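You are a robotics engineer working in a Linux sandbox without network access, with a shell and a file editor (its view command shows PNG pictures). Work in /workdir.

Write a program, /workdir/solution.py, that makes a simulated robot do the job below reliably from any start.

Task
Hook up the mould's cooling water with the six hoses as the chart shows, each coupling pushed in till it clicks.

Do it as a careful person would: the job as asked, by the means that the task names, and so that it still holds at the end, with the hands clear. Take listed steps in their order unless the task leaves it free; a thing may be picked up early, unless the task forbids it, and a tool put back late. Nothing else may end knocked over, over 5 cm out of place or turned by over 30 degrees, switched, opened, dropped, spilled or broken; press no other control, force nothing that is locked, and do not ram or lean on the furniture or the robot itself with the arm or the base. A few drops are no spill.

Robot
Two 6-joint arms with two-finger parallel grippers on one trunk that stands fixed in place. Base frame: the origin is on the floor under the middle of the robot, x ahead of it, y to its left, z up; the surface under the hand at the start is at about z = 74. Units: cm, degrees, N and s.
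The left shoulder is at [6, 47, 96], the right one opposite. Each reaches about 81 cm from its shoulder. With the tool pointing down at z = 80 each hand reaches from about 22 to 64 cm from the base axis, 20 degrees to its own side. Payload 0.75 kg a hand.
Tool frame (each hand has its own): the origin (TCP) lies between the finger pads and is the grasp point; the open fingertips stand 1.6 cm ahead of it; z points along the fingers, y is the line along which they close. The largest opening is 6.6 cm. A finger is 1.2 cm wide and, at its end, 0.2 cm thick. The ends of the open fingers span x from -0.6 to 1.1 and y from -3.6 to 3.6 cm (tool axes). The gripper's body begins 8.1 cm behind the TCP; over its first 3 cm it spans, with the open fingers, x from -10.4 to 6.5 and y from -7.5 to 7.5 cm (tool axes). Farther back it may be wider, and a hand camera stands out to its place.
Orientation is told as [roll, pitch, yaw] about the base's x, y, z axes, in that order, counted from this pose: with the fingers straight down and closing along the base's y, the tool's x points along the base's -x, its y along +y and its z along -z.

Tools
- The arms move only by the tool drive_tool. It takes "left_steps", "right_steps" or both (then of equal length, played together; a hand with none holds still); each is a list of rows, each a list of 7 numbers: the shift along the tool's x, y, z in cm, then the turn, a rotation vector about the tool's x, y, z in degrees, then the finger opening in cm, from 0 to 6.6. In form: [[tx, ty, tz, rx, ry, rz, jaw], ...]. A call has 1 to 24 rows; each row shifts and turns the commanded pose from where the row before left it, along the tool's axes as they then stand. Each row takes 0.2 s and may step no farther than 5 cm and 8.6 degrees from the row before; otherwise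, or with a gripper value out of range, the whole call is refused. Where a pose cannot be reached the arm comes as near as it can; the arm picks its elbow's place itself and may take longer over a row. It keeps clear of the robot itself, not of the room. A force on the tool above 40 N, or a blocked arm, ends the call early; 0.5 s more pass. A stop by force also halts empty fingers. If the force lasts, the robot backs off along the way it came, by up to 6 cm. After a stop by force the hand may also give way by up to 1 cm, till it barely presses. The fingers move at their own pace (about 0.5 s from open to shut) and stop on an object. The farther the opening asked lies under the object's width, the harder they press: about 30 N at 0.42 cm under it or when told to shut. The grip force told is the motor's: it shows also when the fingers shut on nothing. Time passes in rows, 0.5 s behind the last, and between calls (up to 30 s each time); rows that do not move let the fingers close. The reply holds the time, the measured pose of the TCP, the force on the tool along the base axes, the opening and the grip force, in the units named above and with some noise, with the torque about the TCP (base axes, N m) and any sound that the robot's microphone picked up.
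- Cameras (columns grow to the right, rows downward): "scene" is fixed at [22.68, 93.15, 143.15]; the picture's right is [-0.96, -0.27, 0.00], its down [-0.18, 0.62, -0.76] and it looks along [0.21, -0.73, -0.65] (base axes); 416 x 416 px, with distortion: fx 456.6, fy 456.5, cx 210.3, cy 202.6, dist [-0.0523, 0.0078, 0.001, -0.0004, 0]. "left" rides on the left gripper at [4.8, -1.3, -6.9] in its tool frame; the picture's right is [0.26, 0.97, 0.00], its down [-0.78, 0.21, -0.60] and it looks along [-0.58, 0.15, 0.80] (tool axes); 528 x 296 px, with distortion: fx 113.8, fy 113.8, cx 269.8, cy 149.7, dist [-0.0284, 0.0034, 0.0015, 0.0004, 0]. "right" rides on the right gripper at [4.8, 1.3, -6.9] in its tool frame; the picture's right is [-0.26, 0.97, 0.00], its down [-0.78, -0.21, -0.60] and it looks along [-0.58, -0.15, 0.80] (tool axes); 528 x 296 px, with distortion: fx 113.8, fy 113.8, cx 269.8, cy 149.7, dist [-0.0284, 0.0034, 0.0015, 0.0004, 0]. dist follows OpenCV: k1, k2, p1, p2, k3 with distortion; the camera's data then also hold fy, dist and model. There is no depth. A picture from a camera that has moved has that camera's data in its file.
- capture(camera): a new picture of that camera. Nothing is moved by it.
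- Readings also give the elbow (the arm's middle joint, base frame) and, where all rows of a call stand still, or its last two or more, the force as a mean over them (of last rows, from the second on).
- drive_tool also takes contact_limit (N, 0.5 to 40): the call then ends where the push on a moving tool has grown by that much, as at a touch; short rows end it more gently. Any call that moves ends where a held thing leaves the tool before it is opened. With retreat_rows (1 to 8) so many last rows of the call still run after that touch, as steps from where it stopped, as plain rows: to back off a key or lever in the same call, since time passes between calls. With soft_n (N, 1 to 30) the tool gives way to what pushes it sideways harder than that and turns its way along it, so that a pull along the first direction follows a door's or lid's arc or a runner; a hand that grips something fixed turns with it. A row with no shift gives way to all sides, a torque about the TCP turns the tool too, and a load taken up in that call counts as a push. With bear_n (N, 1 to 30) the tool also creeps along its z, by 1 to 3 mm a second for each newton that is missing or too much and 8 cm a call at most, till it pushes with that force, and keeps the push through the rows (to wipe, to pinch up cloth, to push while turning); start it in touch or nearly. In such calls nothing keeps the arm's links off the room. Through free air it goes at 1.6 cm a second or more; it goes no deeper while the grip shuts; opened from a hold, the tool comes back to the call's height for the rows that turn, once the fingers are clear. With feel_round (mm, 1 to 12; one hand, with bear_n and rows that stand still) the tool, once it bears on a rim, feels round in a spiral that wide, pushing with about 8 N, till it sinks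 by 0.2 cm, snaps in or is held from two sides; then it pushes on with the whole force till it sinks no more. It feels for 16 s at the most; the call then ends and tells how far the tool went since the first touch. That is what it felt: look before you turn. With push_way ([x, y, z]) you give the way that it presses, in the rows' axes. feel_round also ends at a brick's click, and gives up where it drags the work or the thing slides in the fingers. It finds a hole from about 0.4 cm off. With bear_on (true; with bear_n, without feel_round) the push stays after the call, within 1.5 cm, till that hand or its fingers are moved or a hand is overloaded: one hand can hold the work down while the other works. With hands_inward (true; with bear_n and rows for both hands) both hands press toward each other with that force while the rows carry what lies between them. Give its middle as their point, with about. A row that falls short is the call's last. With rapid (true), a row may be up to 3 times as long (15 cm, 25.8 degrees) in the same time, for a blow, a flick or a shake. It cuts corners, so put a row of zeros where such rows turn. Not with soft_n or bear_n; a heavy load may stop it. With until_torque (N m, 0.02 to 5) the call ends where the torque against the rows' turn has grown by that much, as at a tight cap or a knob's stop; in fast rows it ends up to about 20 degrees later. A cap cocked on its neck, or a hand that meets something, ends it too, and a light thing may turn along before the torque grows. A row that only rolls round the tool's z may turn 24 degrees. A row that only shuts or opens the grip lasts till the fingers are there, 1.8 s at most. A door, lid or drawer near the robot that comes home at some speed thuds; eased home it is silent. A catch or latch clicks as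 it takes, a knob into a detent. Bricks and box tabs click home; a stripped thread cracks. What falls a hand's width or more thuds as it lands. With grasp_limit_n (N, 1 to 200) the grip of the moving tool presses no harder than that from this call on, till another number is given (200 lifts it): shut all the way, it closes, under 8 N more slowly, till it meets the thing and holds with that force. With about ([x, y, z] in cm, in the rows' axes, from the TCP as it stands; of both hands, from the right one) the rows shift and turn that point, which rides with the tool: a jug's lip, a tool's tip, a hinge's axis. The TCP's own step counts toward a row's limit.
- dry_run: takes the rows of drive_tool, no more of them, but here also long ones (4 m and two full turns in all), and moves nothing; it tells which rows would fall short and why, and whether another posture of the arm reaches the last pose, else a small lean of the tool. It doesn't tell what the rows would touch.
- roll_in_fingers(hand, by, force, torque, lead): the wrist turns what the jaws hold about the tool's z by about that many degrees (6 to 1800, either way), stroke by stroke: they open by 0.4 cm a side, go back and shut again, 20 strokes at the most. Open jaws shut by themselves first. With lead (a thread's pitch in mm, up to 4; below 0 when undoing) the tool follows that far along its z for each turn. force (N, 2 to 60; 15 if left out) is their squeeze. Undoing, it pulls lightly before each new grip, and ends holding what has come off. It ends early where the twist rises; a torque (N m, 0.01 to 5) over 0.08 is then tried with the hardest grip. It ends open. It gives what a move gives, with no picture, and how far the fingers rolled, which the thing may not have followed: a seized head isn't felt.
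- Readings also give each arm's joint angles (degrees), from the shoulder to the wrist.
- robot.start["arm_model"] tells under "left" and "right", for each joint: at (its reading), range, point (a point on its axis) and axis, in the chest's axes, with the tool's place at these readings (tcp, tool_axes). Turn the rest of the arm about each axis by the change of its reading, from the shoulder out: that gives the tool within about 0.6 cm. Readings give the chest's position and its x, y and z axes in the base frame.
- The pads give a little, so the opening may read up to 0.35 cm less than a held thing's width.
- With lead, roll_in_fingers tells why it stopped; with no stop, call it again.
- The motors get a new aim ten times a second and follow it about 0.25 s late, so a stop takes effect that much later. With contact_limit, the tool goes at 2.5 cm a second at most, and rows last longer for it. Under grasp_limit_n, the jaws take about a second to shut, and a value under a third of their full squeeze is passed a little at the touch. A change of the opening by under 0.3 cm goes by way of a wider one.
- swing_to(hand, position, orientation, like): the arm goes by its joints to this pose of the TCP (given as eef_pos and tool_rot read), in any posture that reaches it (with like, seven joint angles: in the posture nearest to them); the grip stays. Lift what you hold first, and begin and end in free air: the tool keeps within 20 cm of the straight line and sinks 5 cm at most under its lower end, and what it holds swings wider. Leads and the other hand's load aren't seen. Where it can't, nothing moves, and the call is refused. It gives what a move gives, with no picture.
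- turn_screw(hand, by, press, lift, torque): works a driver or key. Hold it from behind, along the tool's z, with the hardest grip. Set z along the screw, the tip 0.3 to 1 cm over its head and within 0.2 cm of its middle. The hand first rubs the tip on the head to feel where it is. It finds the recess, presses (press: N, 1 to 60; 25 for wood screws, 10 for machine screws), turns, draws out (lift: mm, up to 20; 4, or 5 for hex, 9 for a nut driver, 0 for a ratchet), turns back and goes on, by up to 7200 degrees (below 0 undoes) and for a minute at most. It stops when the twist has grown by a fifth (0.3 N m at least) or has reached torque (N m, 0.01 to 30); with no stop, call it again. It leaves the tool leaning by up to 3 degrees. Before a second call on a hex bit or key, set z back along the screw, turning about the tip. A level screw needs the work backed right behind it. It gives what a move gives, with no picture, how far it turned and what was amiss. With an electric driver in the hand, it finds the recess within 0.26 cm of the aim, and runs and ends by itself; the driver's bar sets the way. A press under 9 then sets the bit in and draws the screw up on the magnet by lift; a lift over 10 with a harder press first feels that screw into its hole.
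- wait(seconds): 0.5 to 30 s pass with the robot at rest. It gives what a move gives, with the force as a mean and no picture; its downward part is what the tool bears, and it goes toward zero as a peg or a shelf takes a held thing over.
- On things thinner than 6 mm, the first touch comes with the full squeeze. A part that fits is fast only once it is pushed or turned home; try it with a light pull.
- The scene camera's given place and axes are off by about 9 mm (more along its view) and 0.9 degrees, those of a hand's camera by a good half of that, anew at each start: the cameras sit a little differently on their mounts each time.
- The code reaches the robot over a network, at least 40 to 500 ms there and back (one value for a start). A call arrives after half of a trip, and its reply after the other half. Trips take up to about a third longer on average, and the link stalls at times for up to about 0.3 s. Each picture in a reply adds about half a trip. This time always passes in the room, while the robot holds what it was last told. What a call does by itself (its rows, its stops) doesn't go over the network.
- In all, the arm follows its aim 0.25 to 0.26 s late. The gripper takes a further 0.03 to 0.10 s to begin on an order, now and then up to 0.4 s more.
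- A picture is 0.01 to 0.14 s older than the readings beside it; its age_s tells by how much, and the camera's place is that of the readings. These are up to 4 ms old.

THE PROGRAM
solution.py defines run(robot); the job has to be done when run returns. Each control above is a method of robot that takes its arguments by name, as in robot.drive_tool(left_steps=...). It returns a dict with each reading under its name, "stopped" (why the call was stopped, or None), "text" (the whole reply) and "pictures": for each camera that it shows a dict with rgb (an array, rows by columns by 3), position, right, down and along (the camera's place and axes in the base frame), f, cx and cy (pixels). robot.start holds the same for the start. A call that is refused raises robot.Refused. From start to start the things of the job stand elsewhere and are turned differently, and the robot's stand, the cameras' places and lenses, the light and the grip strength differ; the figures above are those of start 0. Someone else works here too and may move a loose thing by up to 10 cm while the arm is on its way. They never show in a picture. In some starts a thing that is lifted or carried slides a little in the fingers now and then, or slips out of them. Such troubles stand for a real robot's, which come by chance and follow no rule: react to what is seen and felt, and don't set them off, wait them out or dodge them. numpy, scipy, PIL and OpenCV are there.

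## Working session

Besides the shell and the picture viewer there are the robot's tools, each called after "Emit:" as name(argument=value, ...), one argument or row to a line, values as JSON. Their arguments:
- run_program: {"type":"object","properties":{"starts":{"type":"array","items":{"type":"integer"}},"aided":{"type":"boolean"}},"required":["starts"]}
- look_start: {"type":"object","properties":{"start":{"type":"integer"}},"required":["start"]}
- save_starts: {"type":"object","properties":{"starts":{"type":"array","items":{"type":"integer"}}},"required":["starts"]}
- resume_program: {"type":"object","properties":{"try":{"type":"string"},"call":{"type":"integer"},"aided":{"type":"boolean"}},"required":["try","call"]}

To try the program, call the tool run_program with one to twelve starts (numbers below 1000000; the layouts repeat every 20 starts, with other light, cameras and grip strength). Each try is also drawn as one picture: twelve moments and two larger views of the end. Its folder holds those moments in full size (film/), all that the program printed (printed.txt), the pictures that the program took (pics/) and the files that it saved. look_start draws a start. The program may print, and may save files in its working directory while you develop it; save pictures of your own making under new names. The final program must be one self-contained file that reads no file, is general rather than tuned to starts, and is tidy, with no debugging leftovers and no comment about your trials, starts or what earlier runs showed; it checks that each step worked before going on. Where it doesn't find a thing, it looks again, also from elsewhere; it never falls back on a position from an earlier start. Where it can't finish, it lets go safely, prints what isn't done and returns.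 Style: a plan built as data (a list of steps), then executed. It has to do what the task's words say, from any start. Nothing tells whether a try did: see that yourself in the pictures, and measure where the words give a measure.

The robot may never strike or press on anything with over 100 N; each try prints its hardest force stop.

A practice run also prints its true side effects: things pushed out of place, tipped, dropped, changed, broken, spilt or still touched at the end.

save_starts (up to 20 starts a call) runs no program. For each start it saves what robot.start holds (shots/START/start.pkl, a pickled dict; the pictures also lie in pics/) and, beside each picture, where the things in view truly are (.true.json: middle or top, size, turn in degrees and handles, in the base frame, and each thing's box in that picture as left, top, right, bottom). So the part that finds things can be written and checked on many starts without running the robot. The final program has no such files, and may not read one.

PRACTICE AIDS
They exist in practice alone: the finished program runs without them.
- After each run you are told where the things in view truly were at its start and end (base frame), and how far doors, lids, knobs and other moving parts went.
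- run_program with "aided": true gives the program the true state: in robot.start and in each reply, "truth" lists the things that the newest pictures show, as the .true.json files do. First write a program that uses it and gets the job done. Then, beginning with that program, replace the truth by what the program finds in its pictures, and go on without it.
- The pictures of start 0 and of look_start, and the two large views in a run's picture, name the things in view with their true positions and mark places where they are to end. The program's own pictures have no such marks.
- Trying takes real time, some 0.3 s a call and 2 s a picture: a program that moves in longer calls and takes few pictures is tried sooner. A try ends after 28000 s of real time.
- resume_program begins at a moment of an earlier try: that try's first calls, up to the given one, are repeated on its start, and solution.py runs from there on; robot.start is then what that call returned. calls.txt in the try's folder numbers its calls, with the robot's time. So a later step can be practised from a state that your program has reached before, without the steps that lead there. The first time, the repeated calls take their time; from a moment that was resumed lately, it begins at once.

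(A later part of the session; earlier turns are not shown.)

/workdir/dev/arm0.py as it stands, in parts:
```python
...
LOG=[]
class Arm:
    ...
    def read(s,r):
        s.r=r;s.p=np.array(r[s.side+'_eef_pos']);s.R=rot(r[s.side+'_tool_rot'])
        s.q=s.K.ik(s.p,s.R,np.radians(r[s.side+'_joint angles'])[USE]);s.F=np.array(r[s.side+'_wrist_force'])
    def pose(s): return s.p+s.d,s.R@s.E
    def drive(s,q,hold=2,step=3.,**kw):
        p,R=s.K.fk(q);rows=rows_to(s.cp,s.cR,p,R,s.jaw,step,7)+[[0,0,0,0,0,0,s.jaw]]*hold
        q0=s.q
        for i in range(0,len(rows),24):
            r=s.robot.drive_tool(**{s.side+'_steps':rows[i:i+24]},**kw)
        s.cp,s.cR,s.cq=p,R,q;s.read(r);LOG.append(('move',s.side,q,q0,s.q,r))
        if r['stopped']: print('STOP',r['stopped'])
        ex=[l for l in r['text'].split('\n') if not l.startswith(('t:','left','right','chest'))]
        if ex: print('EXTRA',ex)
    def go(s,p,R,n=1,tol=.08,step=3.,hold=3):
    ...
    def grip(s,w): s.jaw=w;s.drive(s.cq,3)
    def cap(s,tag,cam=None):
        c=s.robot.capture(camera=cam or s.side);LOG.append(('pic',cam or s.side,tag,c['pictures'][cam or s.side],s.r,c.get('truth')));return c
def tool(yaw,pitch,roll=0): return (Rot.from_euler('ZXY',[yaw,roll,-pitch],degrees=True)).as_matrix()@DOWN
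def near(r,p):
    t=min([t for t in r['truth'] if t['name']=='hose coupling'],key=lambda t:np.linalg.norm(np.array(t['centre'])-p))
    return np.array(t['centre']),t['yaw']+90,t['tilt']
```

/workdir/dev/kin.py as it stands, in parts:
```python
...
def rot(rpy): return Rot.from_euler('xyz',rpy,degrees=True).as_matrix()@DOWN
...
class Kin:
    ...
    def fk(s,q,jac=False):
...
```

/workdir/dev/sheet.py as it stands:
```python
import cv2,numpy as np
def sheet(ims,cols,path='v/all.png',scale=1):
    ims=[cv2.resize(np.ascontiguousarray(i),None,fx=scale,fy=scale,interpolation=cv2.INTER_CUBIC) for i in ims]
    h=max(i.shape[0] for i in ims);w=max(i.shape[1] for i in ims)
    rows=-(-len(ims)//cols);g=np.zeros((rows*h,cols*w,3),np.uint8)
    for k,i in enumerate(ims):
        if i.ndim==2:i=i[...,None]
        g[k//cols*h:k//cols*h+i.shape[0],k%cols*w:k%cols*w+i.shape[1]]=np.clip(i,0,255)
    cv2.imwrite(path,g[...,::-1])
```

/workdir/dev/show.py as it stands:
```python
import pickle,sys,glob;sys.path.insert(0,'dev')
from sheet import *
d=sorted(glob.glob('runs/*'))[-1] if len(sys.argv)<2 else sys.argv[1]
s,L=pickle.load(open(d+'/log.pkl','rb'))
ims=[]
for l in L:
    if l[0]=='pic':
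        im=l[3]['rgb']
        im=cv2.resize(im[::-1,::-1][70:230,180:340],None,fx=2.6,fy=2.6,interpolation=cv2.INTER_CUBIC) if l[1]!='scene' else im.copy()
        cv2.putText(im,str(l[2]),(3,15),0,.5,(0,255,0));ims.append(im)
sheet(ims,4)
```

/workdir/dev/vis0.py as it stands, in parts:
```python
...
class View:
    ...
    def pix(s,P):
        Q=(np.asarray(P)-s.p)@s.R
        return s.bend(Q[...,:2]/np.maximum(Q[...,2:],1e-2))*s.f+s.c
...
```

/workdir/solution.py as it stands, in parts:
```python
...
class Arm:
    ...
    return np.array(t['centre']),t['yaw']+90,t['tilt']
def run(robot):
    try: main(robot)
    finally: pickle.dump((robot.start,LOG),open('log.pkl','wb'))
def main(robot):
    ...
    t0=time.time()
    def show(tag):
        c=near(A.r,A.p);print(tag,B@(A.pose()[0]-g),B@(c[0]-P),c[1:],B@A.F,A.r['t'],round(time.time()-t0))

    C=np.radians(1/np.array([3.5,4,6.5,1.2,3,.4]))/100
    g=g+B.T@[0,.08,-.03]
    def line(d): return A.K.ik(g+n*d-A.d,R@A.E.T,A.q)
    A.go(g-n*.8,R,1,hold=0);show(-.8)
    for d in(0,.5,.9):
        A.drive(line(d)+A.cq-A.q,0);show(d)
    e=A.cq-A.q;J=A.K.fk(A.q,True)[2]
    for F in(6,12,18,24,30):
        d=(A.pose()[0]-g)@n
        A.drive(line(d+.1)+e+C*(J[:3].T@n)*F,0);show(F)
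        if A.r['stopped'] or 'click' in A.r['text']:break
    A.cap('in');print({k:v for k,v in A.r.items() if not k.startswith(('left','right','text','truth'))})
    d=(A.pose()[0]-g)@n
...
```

```bash
cd /workdir; python3 - <<'EOF'
s=open('/workdir/dev/arm0.py').read()
s=s.replace("""        if r['stopped']: print('STOP',r['stopped'])""","""        if 'commanded pose is now' in r['text']: s.cp,s.cR,s.cq=s.p,s.R,s.q""").replace("'chest'))]","'chest','stops so'))]")
open('/workdir/dev/arm0.py','w').write(s)
m=open('/workdir/solution.py').read()
m=m[m.index('def run(robot)'):m.index('    for d in(0,.5,.9)')]+'''
    import os
    var=int(os.getcwd().split('/')[-1][:3])-8
    def relax():
        A.drive(A.q+(A.hi+A.lo)/2,0);show('relax')
    def special(**kw):
        r=robot.drive_tool(left_steps=[[0,0,0,0,0,0,0]]*kw.pop('rows'),push_way=list(map(float,A.cR.T@n)),**kw);A.read(r);show('special')
        print([l for l in r['text'].split('\\n') if not l.startswith(('t:','left','right','chest'))])
    if var==0:
        for d in(0,.3,.6):
            A.drive(line(d)+A.cq-A.q,0);show(d)
            if d==0: e=A.cq-A.q
        J=A.K.fk(A.q,True)[2]
        for F in(4,8,11,14,17,20,23,26):
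            d=(A.pose()[0]-g)@n
            A.drive(line(d+.05)+e+C*(J[:3].T@n)*F,0);show(F)
            if A.r['stopped'] or 'heard' in A.r['text']:break
        print({k:v for k,v in A.r.items() if not k.startswith(('left','right','text','truth','chest'))})
        relax();A.cap('in');A.grip(2.6);show('open');A.cap('open')
        A.grip(0);show('shut');q=A.q;dq=line(-1)-line(0)
        for F in(0,3,6,9,12,15,18):
            A.drive(q+np.where(dq>0,A.hi,A.lo)-C*(J[:3].T@n)*F,0);show(-F)
        relax();A.grip(2.6);show('open');A.cap('open')
        A.go(A.pose()[0]-2.9*n,R,2);A.grip(0);show('ferrule');print(A.r['left_grip_width']);A.cap('ferrule')
    else:
        if var==2: g=g+B.T@[0,.2,.3]
        A.drive(line(0)+A.cq-A.q,0);show(0)
        if var==1:
            for F in(10,15,20,25):
                special(rows=6,bear_n=F,soft_n=2)
                if 'heard' in A.r['text']:break
        else: special(rows=6,bear_n=22,feel_round=6)
        A.cap('in')
        A.grip(0);show('still');A.grip(2.6);show('open')
'''
open('/workdir/solution.py','w').write(open('/workdir/dev/kin.py').read()+s+m)
EOF
```

```text
(no output)
```

Emit:
resume_program(
  try="005_start7",
  call=31,
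  aided=true,
)

```text
start 7: the program ran to its end; ended at 63 s after 29 calls; force stops 0; side effects: cw red hose1 a is still touched; picture: runs/008_start7/film.png
truly, at the start (base frame, cm): black hose middle [52.2, 34.9, 74.6]; hose coupling middle [59.6, 41.0, 74.9], turned -73.0 degrees; hose coupling middle [61.7, 34.2, 74.9], turned -72.0 degrees; red hose middle [37.1, 14.5, 74.6]; hose coupling middle [47.3, 16.0, 74.9], turned -102.0 degrees; hose coupling middle [45.8, 9.0, 74.9], turned -102.0 degrees; blue hose middle [32.1, -0.5, 74.6]; hose coupling middle [44.6, -0.2, 74.9], turned -106.0 degrees; hose coupling middle [42.6, -7.2, 74.9], turned -106.0 degrees; blue hose middle [34.4, -18.7, 74.6]; hose coupling middle [46.4, -15.3, 74.9], turned -91.0 degrees; hose coupling middle [46.3, -22.5, 74.9], turned -91.0 degrees; red hose middle [27.8, -30.1, 74.6]; hose coupling middle [36.2, -24.2, 74.9], turned -76.0 degrees; hose coupling middle [38.0, -31.2, 74.9], turned -76.0 degrees; black hose middle [34.7, -44.1, 74.6]
truly, at the end (base frame, cm): black hose middle [52.2, 34.9, 74.6]; hose coupling middle [59.6, 41.0, 74.9], turned -73.0 degrees; hose coupling middle [61.7, 34.2, 74.9], turned -72.0 degrees; red hose middle [42.0, 1.4, 77.2]; hose coupling middle [51.8, 3.4, 78.2], turned -96.0 degrees; hose coupling middle [51.4, -1.2, 75.2], turned -86.0 degrees; blue hose middle [32.3, -0.7, 74.6]; hose coupling middle [44.7, -1.4, 74.9], turned -109.0 degrees; hose coupling middle [42.6, -7.2, 74.9], turned -105.0 degrees; blue hose middle [34.4, -18.7, 74.6]; hose coupling middle [46.4, -15.3, 74.9], turned -91.0 degrees; hose coupling middle [46.3, -22.5, 74.9], turned -91.0 degrees; red hose middle [27.8,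 -30.1, 74.6]; hose coupling middle [36.2, -24.2, 74.9], turned -76.0 degrees; hose coupling middle [38.0, -31.2, 74.9], turned -76.0 degrees; black hose middle [34.7, -44.1, 74.6]
True
-0.8 [-1.02  0.07  0.01] [-4.13  0.1   0.  ] (-6.0, 91) [-9.94  8.29  1.4 ] 39.0 2
0 [-0.03 -0.08 -0.06] [-3.11  0.   -0.1 ] (-6.0, 91) [-10.51  10.04   1.8 ] 39.8 4
0.3 [0.23 0.02 0.06] [-2.83  0.13  0.  ] (-7.0, 91) [-11.26   9.46   2.2 ] 40.6 6
0.6 [ 0.6  -0.04 -0.03] [-2.52  0.06 -0.1 ] (-6.0, 91) [-14.82  12.03   3.7 ] 41.4 8
4 [ 0.63 -0.03 -0.03] [-2.52  0.06 -0.1 ] (-6.0, 91) [-14.29   8.57   1.6 ] 42.2 10
8 [ 0.9   0.02 -0.02] [-2.22  0.09 -0.1 ] (-6.0, 91) [-17.11   9.7    0.8 ] 43.0 12
11 [ 1.    0.02 -0.02] [-2.12  0.1  -0.1 ] (-6.0, 91) [-21.06  10.03  -0.8 ] 43.7 14
14 [1.13 0.01 0.  ] [-2.02  0.11 -0.1 ] (-6.0, 91) [-25.25  10.83   0.3 ] 44.5 16
17 [1.44 0.01 0.11] [-1.92  0.12  0.  ] (-6.0, 90) [-14.37   1.13   0.8 ] 45.3 18
EXTRA ['heard: snap']
20 [1.89 0.07 0.13] [-1.62  0.15  0.  ] (-7.0, 89) [-21.78   5.04  -0.5 ] 46.2 22
{'stopped': None, 't': 46.2, 'heard': 'snap', 'pictures': {}}
relax [1.9  0.02 0.12] [-1.61  0.05  0.  ] (-7.0, 90) [ 6.91 -7.07  1.7 ] 47.2 24
open [1.83 0.06 0.13] [-1.61  0.05  0.  ] (-7.0, 90) [-5.98  4.75 -1.6 ] 48.9 28
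shut [1.83 0.04 0.14] [-1.62  0.15  0.  ] (-7.0, 90) [-2.03  2.32 -0.5 ] 50.6 32
0 [1.83 0.03 0.15] [-1.62  0.15  0.  ] (-7.0, 90) [10.46 -7.43 -2.2 ] 51.4 33
-3 [1.81 0.03 0.15] [-1.62  0.15  0.  ] (-7.0, 90) [ 3.55  0.64 -4.4 ] 52.1 35
-6 [1.81 0.02 0.15] [-1.62  0.15  0.  ] (-7.0, 90) [ 8.42 -2.91 -3.4 ] 52.9 36
-9 [1.82 0.01 0.14] [-1.62  0.15  0.  ] (-7.0, 90) [18.29 -8.39  0.1 ] 53.7 38
-12 [1.8  0.01 0.15] [-1.61  0.05  0.  ] (-7.0, 90) [17.48 -6.25 -3.2 ] 54.4 40
-15 [1.76 0.01 0.14] [-1.62  0.15  0.  ] (-7.0, 90) [11.73  0.23 -0.8 ] 55.2 42
-18 [ 1.66 -0.06  0.1 ] [-1.71  0.04  0.  ] (-6.0, 91) [20.72 -6.54  0.3 ] 56.0 44
relax [1.64 0.02 0.19] [-1.72  0.14  0.1 ] (-6.0, 89) [-9.79  8.8   0.1 ] 56.8 47
open [1.68 0.03 0.23] [-1.72  0.14  0.  ] (-7.0, 90) [-2.54  2.37  0.1 ] 58.3 50
  go 2 [ 0.07 -0.08  0.16]
ferrule [-1.29  0.07  0.05] [-1.71  0.04  0.  ] (-6.0, 90) [ 9.9  -8.89  0.1 ] 62.9 56
1.09
```

Emit:
resume_program(
  try="005_start7",
  call=31,
  aided=true,
)

```text
start 7: the program ran to its end; ended at 49 s after 9 calls; force stops 2, the hardest at 40 N; side effects: none; picture: runs/009_start7/film.png
truly, at the start (base frame, cm): black hose middle [52.2, 34.9, 74.6]; hose coupling middle [59.6, 41.0, 74.9], turned -73.0 degrees; hose coupling middle [61.7, 34.2, 74.9], turned -72.0 degrees; red hose middle [37.1, 14.5, 74.6]; hose coupling middle [47.3, 16.0, 74.9], turned -102.0 degrees; hose coupling middle [45.8, 9.0, 74.9], turned -102.0 degrees; blue hose middle [32.1, -0.5, 74.6]; hose coupling middle [44.6, -0.2, 74.9], turned -106.0 degrees; hose coupling middle [42.6, -7.2, 74.9], turned -106.0 degrees; blue hose middle [34.4, -18.7, 74.6]; hose coupling middle [46.4, -15.3, 74.9], turned -91.0 degrees; hose coupling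 middle [46.3, -22.5, 74.9], turned -91.0 degrees; red hose middle [27.8, -30.1, 74.6]; hose coupling middle [36.2, -24.2, 74.9], turned -76.0 degrees; hose coupling middle [38.0, -31.2, 74.9], turned -76.0 degrees; black hose middle [34.7, -44.1, 74.6]
truly, at the end (base frame, cm): black hose middle [52.2, 34.9, 74.6]; hose coupling middle [59.6, 41.0, 74.9], turned -73.0 degrees; hose coupling middle [61.7, 34.2, 74.9], turned -72.0 degrees; red hose middle [41.7, 1.1, 76.4]; hose coupling middle [51.2, 3.5, 77.8], turned -97.0 degrees; hose coupling middle [51.2, -1.2, 75.3], turned -82.0 degrees; blue hose middle [32.3, -0.7, 74.6]; hose coupling middle [44.7, -1.4, 74.9], turned -109.0 degrees; hose coupling middle [42.6, -7.2, 74.9], turned -105.0 degrees; blue hose middle [34.4, -18.7, 74.6]; hose coupling middle [46.4, -15.3, 74.9], turned -91.0 degrees; hose coupling middle [46.3, -22.5, 74.9], turned -91.0 degrees; red hose middle [27.8, -30.1, 74.6]; hose coupling middle [36.2, -24.2, 74.9], turned -76.0 degrees; hose coupling middle [38.0, -31.2, 74.9], turned -76.0 degrees; black hose middle [34.7, -44.1, 74.6]
True
-0.8 [-1.02  0.07  0.02] [-4.13  0.1   0.  ] (-6.0, 90) [-10.04   8.28   1.4 ] 39.0 2
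0 [-0.04 -0.08 -0.06] [-3.11  0.   -0.1 ] (-6.0, 91) [-10.51  10.04   1.8 ] 39.8 5
special [ 0.91 -0.18 -0.56] [-2.21 -0.01 -0.5 ] (-6.0, 101) [-23.04  15.97   4.3 ] 41.5 10
[]
special [ 1.32 -0.13 -0.74] [-2.21 -0.01 -0.6 ] (-7.0, 104) [-26.08  15.27   3.2 ] 43.3 16
[]
special [ 1.59 -0.15 -0.83] [-2.11 -0.   -0.7 ] (-8.0, 106) [ 8.7 -6.9  5.4] 44.6 21
['stops so far: 1, the hardest at 40 N', 'stopped in row 4 (left hand): the force on the tool passed its limit at 40 N (the readings are from after the stop); the commanded pose is now the measured one']
special [ 1.66 -0.23 -0.97] [-2.1 -0.1 -0.8] (-8.0, 107) [ 8.73 -8.2   4.7 ] 45.9 24
['stops so far: 2, the hardest at 40 N', 'stopped in row 4 (left hand): the force on the tool passed its limit at 40 N (the readings are from after the stop); the commanded pose is now the measured one']
still [ 1.63 -0.2  -0.96] [-2.11 -0.   -0.7 ] (-8.0, 106) [ 8.45 -7.42  4.1 ] 47.4 28
open [ 1.6  -0.23 -0.98] [-2.32  0.08 -0.4 ] (-7.0, 98) [-4.43  3.19 -0.7 ] 49.0 31
```

Emit:
resume_program(
  try="005_start7",
  call=31,
  aided=true,
)

```text
start 7: the program ran to its end; ended at 49 s after 6 calls; force stops 1, the hardest at 40 N; side effects: none; picture: runs/010_start7/film.png
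truly, at the start (base frame, cm): black hose middle [52.2, 34.9, 74.6]; hose coupling middle [59.6, 41.0, 74.9], turned -73.0 degrees; hose coupling middle [61.7, 34.2, 74.9], turned -72.0 degrees; red hose middle [37.1, 14.5, 74.6]; hose coupling middle [47.3, 16.0, 74.9], turned -102.0 degrees; hose coupling middle [45.8, 9.0, 74.9], turned -102.0 degrees; blue hose middle [32.1, -0.5, 74.6]; hose coupling middle [44.6, -0.2, 74.9], turned -106.0 degrees; hose coupling middle [42.6, -7.2, 74.9], turned -106.0 degrees; blue hose middle [34.4, -18.7, 74.6]; hose coupling middle [46.4, -15.3, 74.9], turned -91.0 degrees; hose coupling middle [46.3, -22.5, 74.9], turned -91.0 degrees; red hose middle [27.8, -30.1, 74.6]; hose coupling middle [36.2, -24.2, 74.9], turned -76.0 degrees; hose coupling middle [38.0, -31.2, 74.9], turned -76.0 degrees; black hose middle [34.7, -44.1, 74.6]
truly, at the end (base frame, cm): black hose middle [52.2, 34.9, 74.6]; hose coupling middle [59.6, 41.0, 74.9], turned -73.0 degrees; hose coupling middle [61.7, 34.2, 74.9], turned -72.0 degrees; red hose middle [42.3, 0.8, 77.0]; hose coupling middle [52.0, 3.4, 78.2], turned -96.0 degrees; hose coupling middle [51.8, -2.0, 75.2], turned -87.0 degrees; blue hose middle [32.3, -0.7, 74.6]; hose coupling middle [44.7, -1.4, 74.9], turned -109.0 degrees; hose coupling middle [42.6, -7.2, 74.9], turned -105.0 degrees; blue hose middle [34.4, -18.7, 74.6]; hose coupling middle [46.4, -15.3, 74.9], turned -91.0 degrees; hose coupling middle [46.3, -22.5, 74.9], turned -91.0 degrees; red hose middle [27.8, -30.1, 74.6]; hose coupling middle [36.2, -24.2, 74.9], turned -76.0 degrees; hose coupling middle [38.0, -31.2, 74.9], turned -76.0 degrees; black hose middle [34.7, -44.1, 74.6]
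True
-0.8 [-1.02  0.07  0.01] [-4.13  0.1   0.  ] (-6.0, 91) [-9.94  8.29  1.4 ] 39.0 3
0 [-0.07 -0.07 -0.07] [-3.13  0.2   0.2 ] (-6.0, 91) [-10.61  10.03   1.8 ] 39.8 6
special [ 2.49 -0.3  -0.35] [-1.51  0.06  0.  ] (-6.0, 91) [ 15.19 -11.7    3.2 ] 45.9 21
['the left tool went since the first touch: [1.56, -0.15, -0.08]', 'heard: snap', 'stops so far: 1, the hardest at 40 N', 'stopped in row 6 (left hand): the force on the tool passed its limit at 40 N (the readings are from after the stop); the commanded pose is now the measured one']
still [ 2.48 -0.3  -0.35] [-1.51  0.06  0.  ] (-6.0, 91) [ 14.85 -11.33   0.4 ] 47.4 26
open [ 2.3  -0.22 -0.39] [-1.51  0.06  0.  ] (-6.0, 91) [-1.96  2.62 -0.3 ] 48.9 28
```

```bash
cd /workdir; head -9 runs/008*/printed.txt; python3 dev/show.py runs/008_start7
```

```text
True
-0.8 [-1.02  0.07  0.01] [-4.13  0.1   0.  ] (-6.0, 91) [-9.94  8.29  1.4 ] 39.0 2
0 [-0.03 -0.08 -0.06] [-3.11  0.   -0.1 ] (-6.0, 91) [-10.51  10.04   1.8 ] 39.8 4
0.3 [0.23 0.02 0.06] [-2.83  0.13  0.  ] (-7.0, 91) [-11.26   9.46   2.2 ] 40.6 6
0.6 [ 0.6  -0.04 -0.03] [-2.52  0.06 -0.1 ] (-6.0, 91) [-14.82  12.03   3.7 ] 41.4 8
4 [ 0.63 -0.03 -0.03] [-2.52  0.06 -0.1 ] (-6.0, 91) [-14.29   8.57   1.6 ] 42.2 10
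8 [ 0.9   0.02 -0.02] [-2.22  0.09 -0.1 ] (-6.0, 91) [-17.11   9.7    0.8 ] 43.0 12
11 [ 1.    0.02 -0.02] [-2.12  0.1  -0.1 ] (-6.0, 91) [-21.06  10.03  -0.8 ] 43.7 14
14 [1.13 0.01 0.  ] [-2.02  0.11 -0.1 ] (-6.0, 91) [-25.25  10.83   0.3 ] 44.5 16
```

View /workdir/v/all.png

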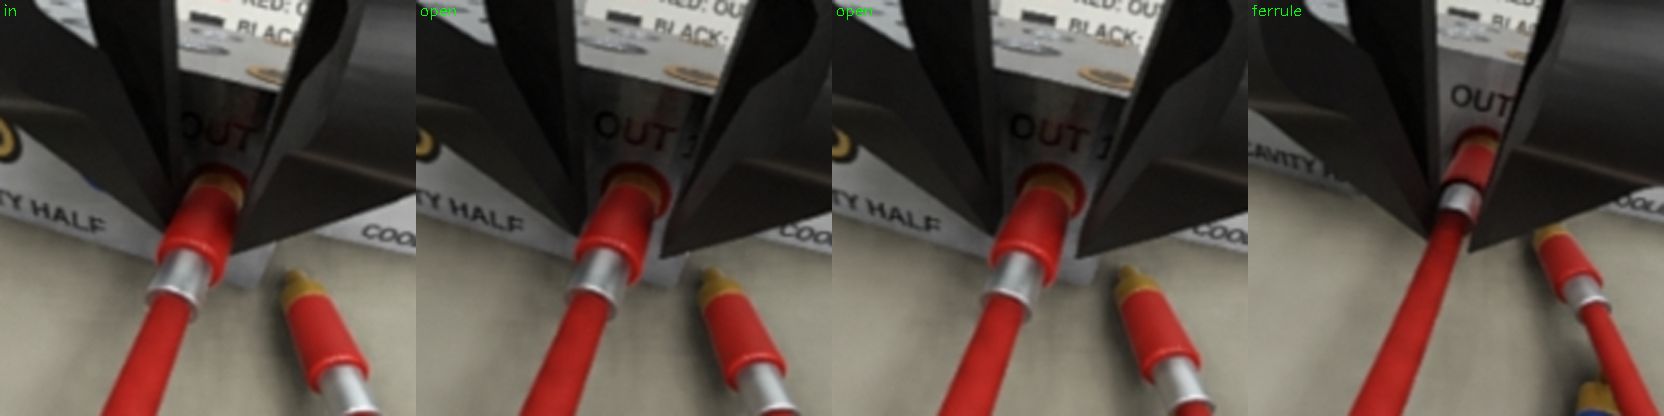

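```bash
cd /workdir; cat dev/kin.py dev/arm0.py > solution.py; cat >> solution.py <<'EOF'
def run(robot):
    try: main(robot)
    finally: pickle.dump((robot.start,LOG),open('log.pkl','wb'))
def main(robot):
    A=Arm(robot,'left');B=Arm(robot,'right');f=open('out.txt','w')
    B.go(np.array([25,-45,108.]),tool(0,0),step=4.5,hold=0)
    cs=sorted([t['centre'] for t in robot.start['truth'] if t['name']=='hose coupling'],key=lambda c:-c[1])
    for i in(4,2):
        c,a,_=near(A.r,cs[i]);R=tool(a,15);o=np.array(cs[i+1])
        g=c-R[:,2]*.6
        A.go(g+[0,0,12],R,step=4.5);A.cap('a12');A.jaw=4.;A.go(g+[0,0,3],R,2);A.cap('a3')
        A.go(g,R,2,hold=0);A.grip(0);print(A.r['left_grip_width'],A.r['left_grip_force'],file=f)
        R=tool(0,15)
        for d in[(0,0,5),(0,0,10),(0,0,15),(0,0,20),(0,0,26),(0,0,20),(0,0,15),(0,3,11),(0,7,8),(0,10,3.3)]:
            A.go(g+d,R,hold=1,step=2.5);c=near(A.r,A.p)
            r={'truth':[t for t in A.r['truth'] if list(t['centre'])!=list(c[0]) and (t['centre'][2]>75.5 or min(np.linalg.norm(np.array(t['centre'])-k) for j,k in enumerate(cs) if j!=i+1)>1)]}
            b=near(r,o);o=b[0]
            print(d,c[0]-g,c[1:],b[0]-g,b[1:],file=f)
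            if d[2] in(10,26,11,3.3): A.cap(d,'scene')
            if d[2] in(26,3.3): A.cap('held')
        A.go(g+[0,10,.5],R);A.grip(4);A.go(g+[0,10,10],R);cs[i]=near(A.r,c[0])[0];cs[i+1]=near(A.r,o)[0]
EOF
```

```text
(no output)
```

Emit:
run_program(
  starts=[4,5,6],
  aided=true,
)

```text
start 4: the program ran to its end; ended at 70 s after 55 calls; force stops 1, the hardest at 40 N; side effects: none; picture: runs/011_start4/film.png
truly, at the start (base frame, cm): black hose middle [35.5, 23.4, 74.6]; hose coupling middle [42.7, 29.8, 74.9], turned -70.0 degrees; hose coupling middle [45.1, 23.0, 74.9], turned -70.0 degrees; red hose middle [41.5, 13.2, 74.6]; hose coupling middle [51.5, 15.8, 74.9], turned -96.0 degrees; hose coupling middle [50.8, 8.6, 74.9], turned -95.0 degrees; blue hose middle [31.9, 5.3, 74.6]; hose coupling middle [44.2, 3.0, 74.9], turned -117.0 degrees; hose coupling middle [40.9, -3.4, 74.9], turned -117.0 degrees; blue hose middle [34.0, -18.3, 74.6]; hose coupling middle [44.8, -12.0, 74.9], turned -77.0 degrees; hose coupling middle [46.5, -19.0, 74.9], turned -76.0 degrees; red hose middle [35.5, -32.1, 74.6]; hose coupling middle [43.9, -26.3, 74.9], turned -76.0 degrees; hose coupling middle [45.7, -33.2, 74.9], turned -76.0 degrees; black hose middle [34.9, -47.1, 74.6]
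truly, at the end (base frame, cm): black hose middle [35.3, 24.1, 74.6]; hose coupling middle [42.7, 29.8, 74.9], turned -75.0 degrees; hose coupling middle [44.9, 23.3, 74.9], turned -73.0 degrees; red hose middle [42.7, 23.3, 75.0]; hose coupling middle [51.7, 28.3, 74.9], turned -82.0 degrees; hose coupling middle [52.8, 20.7, 74.9], turned -84.0 degrees; blue hose middle [34.6, 10.2, 74.6]; hose coupling middle [46.2, 6.0, 74.9], turned -126.0 degrees; hose coupling middle [42.7, 0.8, 74.9], turned -124.0 degrees; blue hose middle [34.0, -18.3, 74.6]; hose coupling middle [44.8, -12.0, 74.9], turned -77.0 degrees; hose coupling middle [46.5, -19.0, 74.9], turned -76.0 degrees; red hose middle [35.5, -32.1, 74.6]; hose coupling middle [43.9, -26.3, 74.9], turned -76.0 degrees; hose coupling middle [45.7, -33.2, 74.9], turned -76.0 degrees; black hose middle [34.9, -47.1, 74.6]
  go 2 [-0.02  0.13 -0.1 ]
  go 2 [ 0.04  0.15 -0.53]
EXTRA ['stopped in row 1 (left hand): the force on the tool passed its limit at 40 N (the readings are from after the stop); the commanded pose is now the measured one']
  go 2 [-0.08 -0.07 -0.08]
  go 2 [-0.22  0.35 -0.52]

start 5: the program ran to its end; ended at 63 s after 55 calls; force stops 0; side effects: none; picture: runs/011_start5/film.png
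truly, at the start (base frame, cm): black hose middle [29.3, 29.6, 74.6]; hose coupling middle [37.4, 34.6, 74.9], turned -81.0 degrees; hose coupling middle [38.6, 27.5, 74.9], turned -81.0 degrees; red hose middle [28.3, 17.1, 74.6]; hose coupling middle [38.2, 20.2, 74.9], turned -93.0 degrees; hose coupling middle [37.8, 13.0, 74.9], turned -93.0 degrees; blue hose middle [27.0, -3.8, 74.9]; hose coupling middle [33.3, 6.7, 74.9], turned -47.0 degrees; hose coupling middle [36.8, 3.3, 74.9], turned -38.0 degrees; blue hose middle [31.1, -5.4, 75.3]; hose coupling middle [38.1, -15.1, 75.0], turned -160.0 degrees; hose coupling middle [35.6, -16.3, 74.9], turned -141.0 degrees; red hose middle [23.9, -32.5, 74.6]; hose coupling middle [30.7, -24.7, 74.9], turned -61.0 degrees; hose coupling middle [34.1, -31.0, 74.9], turned -61.0 degrees; black hose middle [35.0, -38.7, 74.6]
truly, at the end (base frame, cm): black hose middle [29.2, 29.4, 74.6]; hose coupling middle [37.5, 34.6, 74.9], turned -81.0 degrees; hose coupling middle [38.5, 26.3, 74.9], turned -86.0 degrees; red hose middle [27.9, 26.1, 74.9]; hose coupling middle [38.2, 29.3, 75.0], turned -94.0 degrees; hose coupling middle [36.5, 19.4, 74.9], turned -107.0 degrees; blue hose middle [24.1, 11.4, 74.7]; hose coupling middle [36.7, 7.4, 74.9], turned -126.0 degrees; hose coupling middle [28.4, -1.1, 75.3], turned -144.0 degrees; blue hose middle [29.4, -5.7, 74.6]; hose coupling middle [38.7, -13.6, 74.9], turned -146.0 degrees; hose coupling middle [35.3, -16.2, 74.9], turned -134.0 degrees; red hose middle [23.9, -32.5, 74.6]; hose coupling middle [30.7, -24.7, 74.9], turned -61.0 degrees; hose coupling middle [34.1, -31.0, 74.9], turned -61.0 degrees; black hose middle [35.0, -38.7, 74.6]
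  go 2 [-0.32  0.13  0.05]
  go 2 [-0.05  0.13 -0.34]
  go 2 [ 0.05  0.06 -0.01]
  go 2 [ 0.06  0.06 -0.28]

start 6: the program ran to its end; ended at 58 s after 55 calls; force stops 2, the hardest at 40 N; side effects: none; picture: runs/011_start6/film.png
truly, at the start (base frame, cm): black hose middle [35.9, 41.2, 74.6]; hose coupling middle [45.4, 42.6, 74.9], turned -104.0 degrees; hose coupling middle [43.7, 35.6, 74.9], turned -104.0 degrees; red hose middle [33.4, 21.2, 74.6]; hose coupling middle [42.6, 25.7, 74.9], turned -85.0 degrees; hose coupling middle [43.3, 18.5, 74.9], turned -85.0 degrees; blue hose middle [26.3, 12.0, 74.6]; hose coupling middle [38.8, 11.6, 74.9], turned -109.0 degrees; hose coupling middle [36.4, 4.8, 74.9], turned -109.0 degrees; blue hose middle [30.5, -7.5, 74.6]; hose coupling middle [41.2, -1.0, 74.9], turned -76.0 degrees; hose coupling middle [43.0, -8.0, 74.9], turned -75.0 degrees; red hose middle [28.7, -20.0, 74.6]; hose coupling middle [38.9, -18.3, 74.9], turned -101.0 degrees; hose coupling middle [37.5, -25.4, 74.9], turned -101.0 degrees; black hose middle [26.0, -33.8, 74.6]
truly, at the end (base frame, cm): black hose middle [36.1, 41.2, 74.6]; hose coupling middle [45.4, 42.6, 74.9], turned -103.0 degrees; hose coupling middle [44.2, 36.2, 74.9], turned -99.0 degrees; red hose middle [32.9, 31.5, 74.6]; hose coupling middle [43.2, 34.5, 74.9], turned -96.0 degrees; hose coupling middle [41.3, 24.7, 74.9], turned -109.0 degrees; blue hose middle [26.4, 18.5, 74.6]; hose coupling middle [38.0, 14.8, 74.9], turned -124.0 degrees; hose coupling middle [35.5, 10.5, 74.9], turned -115.0 degrees; blue hose middle [30.5, -7.5, 74.6]; hose coupling middle [41.2, -1.0, 74.9], turned -76.0 degrees; hose coupling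 middle [43.0, -8.0, 74.9], turned -75.0 degrees; red hose middle [28.7, -20.0, 74.6]; hose coupling middle [38.9, -18.3, 74.9], turned -101.0 degrees; hose coupling middle [37.5, -25.4, 74.9], turned -101.0 degrees; black hose middle [26.0, -33.8, 74.6]
  go 2 [-0.01  0.14 -0.09]
  go 2 [-0.09  0.02 -0.22]
EXTRA ['stopped in row 1 (left hand): the force on the tool passed its limit at 40 N (the readings are from after the stop); the commanded pose is now the measured one']
  go 2 [ 0.23 -0.11 -0.02]
  go 2 [ 0.11 -0.2  -0.26]
EXTRA ['stopped in row 1 (left hand): the force on the tool passed its limit at 40 N (the readings are from after the stop); the commanded pose is now the measured one']
```

```bash
cd /workdir; cat runs/011_start6/out.txt; head -11 runs/011_start5/out.txt; head -1 runs/011_start4/out.txt; python3 -c "
import pickle,sys;sys.path.insert(0,'dev')
from sheet import *
ims=[]
for st in (4,5):
    s,L=pickle.load(open(f'runs/011_start{st}/log.pkl','rb'))
    ims+=[l[3]['rgb'][30:380] for l in L if l[0]=='pic' and l[1]=='scene']
sheet(ims[:12],4)"
```

```text
2.66 0.1
(0, 0, 5) [-0.45 -0.25  4.32] (-1.0, 89) [-0.75 -7.95 -0.58] (-4.0, 90)
(0, 0, 10) [-0.35 -0.45  9.22] (-1.0, 89) [-0.45 -8.15 -0.28] (-11.0, 77)
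(0, 0, 15) [-0.35 -0.25 14.32] (-1.0, 89) [-2.75 -7.75  0.32] (-25.0, 62)
(0, 0, 20) [-0.35 -0.45 19.02] (-2.0, 89) [-6.75 -7.45  0.92] (-41.0, 43)
(0, 0, 26) [-0.15 -0.55 25.02] (-2.0, 89) [-7.35 -7.65  3.62] (-52.0, 36)
(0, 0, 20) [-0.35 -0.25 18.42] (-2.0, 89) [-6.95 -7.35  0.92] (-39.0, 43)
(0, 0, 15) [-0.35 -0.15 13.82] (-1.0, 89) [-3.85 -8.55  0.32] (-29.0, 61)
(0, 3, 11) [-0.25  2.45 10.12] (-1.0, 89) [-3.55 -8.25 -0.08] (-28.0, 70)
(0, 7, 8) [-0.05  6.65  7.32] (-1.0, 89) [-3.65 -7.65 -0.38] (-35.0, 84)
(0, 10, 3.3) [-0.35  9.75  2.22] (0.0, 89) [-3.25 -4.25 -0.58] (-27.0, 90)
3.4 0.0
(0, 0, 5) [ 0.25 -0.09  3.92] (-1.0, 90) [ 0.95 -7.39 -0.58] (-1.0, 89)
(0, 0, 10) [ 0.75 -0.39  9.42] (-1.0, 92) [ 0.85 -7.69 -0.38] (-14.0, 85)
(0, 0, 15) [ 0.75 -0.39 14.32] (0.0, 96) [-1.45 -8.79 -0.08] (-49.0, 69)
(0, 0, 20) [ 0.65 -0.39 19.22] (0.0, 96) [ -4.45 -10.89  -0.58] (-34.0, 90)
(0, 0, 26) [ 0.45 -0.49 25.42] (-1.0, 96) [ -4.45 -10.89  -0.58] (-34.0, 90)
(0, 0, 20) [ 0.75 -0.39 18.52] (0.0, 95) [ -4.45 -10.89  -0.58] (-34.0, 90)
(0, 0, 15) [ 0.35 -0.69 13.72] (0.0, 95) [ -4.45 -10.89  -0.58] (-34.0, 90)
(0, 3, 11) [ 0.15  2.61 10.12] (0.0, 95) [ -4.45 -10.89  -0.58] (-34.0, 90)
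(0, 7, 8) [0.25 6.81 7.32] (1.0, 96) [ -4.45 -10.89  -0.58] (-34.0, 90)
(0, 10, 3.3) [0.35 9.91 2.72] (1.0, 96) [ -4.45 -10.89  -0.58] (-34.0, 90)
1.68 30.8
(0, 0, 5) [ 0.81 -0.79  4.32] (-2.0, 91) [ 2.71 -4.49 -0.48] (19.0, 86)
(0, 0, 10) [ 0.61 -0.99  9.22] (-2.0, 91) [ 2.81 -4.59 -0.48] (17.0, 86)
(0, 0, 15) [ 0.51 -0.79 14.42] (-2.0, 92) [ 4.91 -5.49 -0.38] (-2.0, 82)
(0, 0, 20) [ 0.51 -0.59 19.32] (-2.0, 92) [ 3.61 -6.99  0.02] (-31.0, 68)
(0, 0, 26) [ 0.81 -0.39 25.22] (-2.0, 92) [-5.19 -6.69  4.92] (-36.0, 38)
(0, 0, 20) [ 0.61 -0.69 18.52] (-2.0, 92) [-6.09 -8.79  0.92] (-37.0, 43)
(0, 0, 15) [ 0.21 -0.69 13.82] (-2.0, 92) [-4.69 -9.39  0.62] (-24.0, 52)
(0, 3, 11) [ 0.31  2.21 10.22] (-3.0, 92) [-4.49 -9.29  0.62] (-17.0, 53)
(0, 7, 8) [0.51 6.21 7.32] (-2.0, 92) [-4.39 -8.79  0.42] (-21.0, 57)
(0, 10, 3.3) [0.51 9.41 2.72] (-2.0, 92) [-4.29 -8.29  0.22] (-30.0, 63)
1.68 20.9
```

View /workdir/v/all.png

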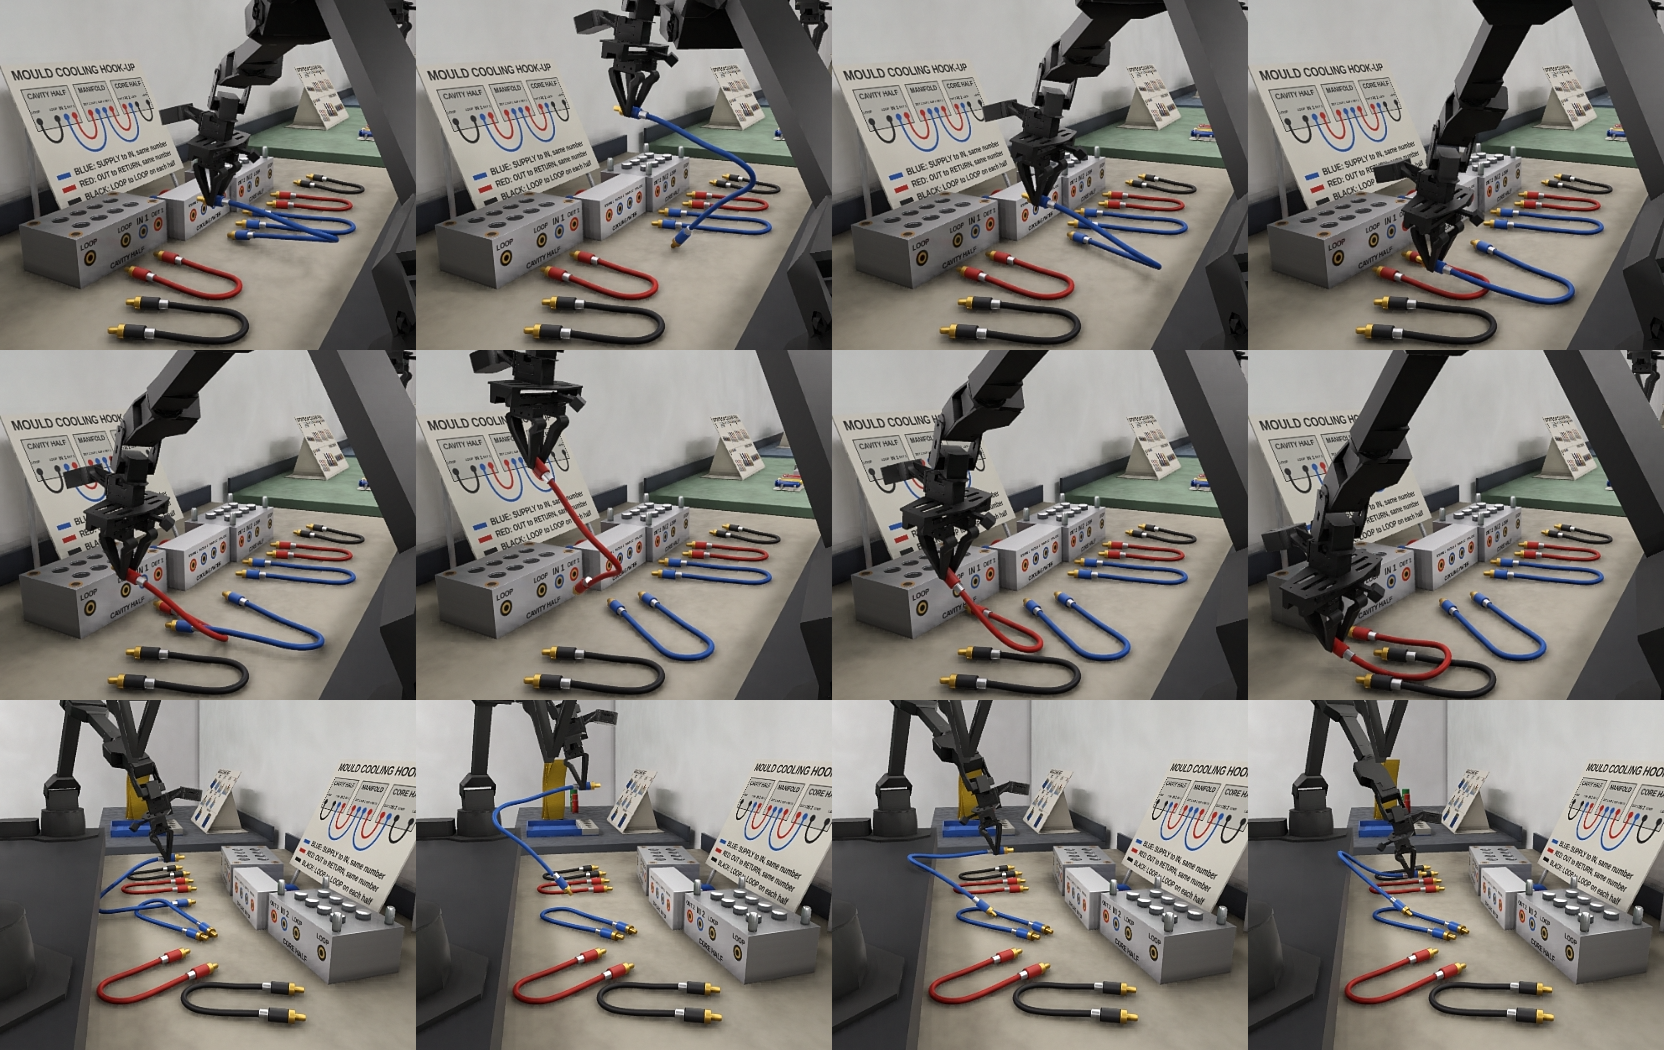

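```bash
cd /workdir; cut -c1-50 runs/011_start4/out.txt | awk '{printf "%s | ", $0} NR%3==0{print ""}' | sed 's/\[[^]]*\]//g; s/\[[^|]*|/|/g'; echo; tail -10 runs/011_start5/out.txt; cat > dev/an7.py <<'EOF'
import pickle,sys,glob,time,copy,itertools
sys.path.insert(0,'dev')
from vis0 import *
from sheet import *
ims=[]
for st in(4,5,6):
    s,L=pickle.load(open(f'runs/011_start{st}/log.pkl','rb'))
    for tag in('a12','a3','held'):
        l=[l for l in L if l[0]=='pic' and l[2]==tag][-1 if tag=='held' else 0]
        im=cv2.resize((255*(l[3]['rgb']/255)**.6).astype(np.uint8),None,fx=2,fy=2,interpolation=cv2.INTER_CUBIC);v=View(l[3]);p=np.array(l[4]['left_eef_pos']);R=rot(l[4]['left_tool_rot']);w=l[4]['left_grip_width']/2
        for sg in(-1,1):
            for z in(1.6,0,-2,-4):
                for x in(-.6,.6):
                    cv2.circle(im,tuple((v.pix(p+R@[x,sg*w,z])*2+.5).round().astype(int)),2,(0,255,0) if x>0 else (255,0,0),-1)
        ims.append(im[::-1,::-1][:420,230:830])
sheet(ims,3)
EOF
python3 dev/an7.py
```

```text
1.68 20.9 | (0, 0, 5)  (0.0, 89)  (0.0, 89) | 
(0, 0, 15)  (-1.0, 89)  (-1.0, 89)  (0.0, 99) | 
(0, 0, 20)  (0.0, 100)  (1.0, 100)  (2.0, 100) | 
(0, 7, 8)  (2.0, 101)  (3.0, 100) | 1.7 20.7 | 
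(0, 0, 5)  (1.0, 93)  (0.0, 108)  (1.0, 125) | 
(0, 0, 20)  (2.0, 131)  (2.0, 132)  (2.0, 132) | 
(0, 0, 15)  (2.0, 132)  (3.0, 132)  (4.0, 132) | 
(0, 10, 3.3)  (6.0, 113) | 
(0, 0, 5) [ 0.16 -0.71  4.12] (-2.0, 90) [-0.24 -8.31 -0.38] (-6.0, 82)
(0, 0, 10) [-0.04 -0.51  9.22] (-2.0, 90) [-1.04 -8.21 -0.08] (-19.0, 71)
(0, 0, 15) [ 0.16 -0.51 14.12] (-1.0, 91) [-2.34 -8.11  0.42] (-38.0, 58)
(0, 0, 20) [ 0.26 -0.51 19.02] (-1.0, 91) [ -1.34 -12.81  -0.58] (-36.0, 90)
(0, 0, 26) [ 0.26 -0.51 25.22] (-1.0, 91) [ -1.34 -12.81  -0.58] (-36.0, 90)
(0, 0, 20) [ 0.46 -0.51 18.42] (-1.0, 91) [ -1.34 -12.81  -0.58] (-36.0, 90)
(0, 0, 15) [ 0.26 -0.61 13.72] (-2.0, 91) [ -1.34 -12.81  -0.58] (-36.0, 90)
(0, 3, 11) [ 0.36  2.49 10.12] (-1.0, 91) [ -1.34 -12.81  -0.58] (-36.0, 90)
(0, 7, 8) [0.36 6.39 7.22] (-2.0, 91) [ -1.34 -12.81  -0.58] (-36.0, 90)
(0, 10, 3.3) [0.26 9.49 2.42] (-2.0, 91) [ -1.34 -12.81  -0.58] (-36.0, 90)
```

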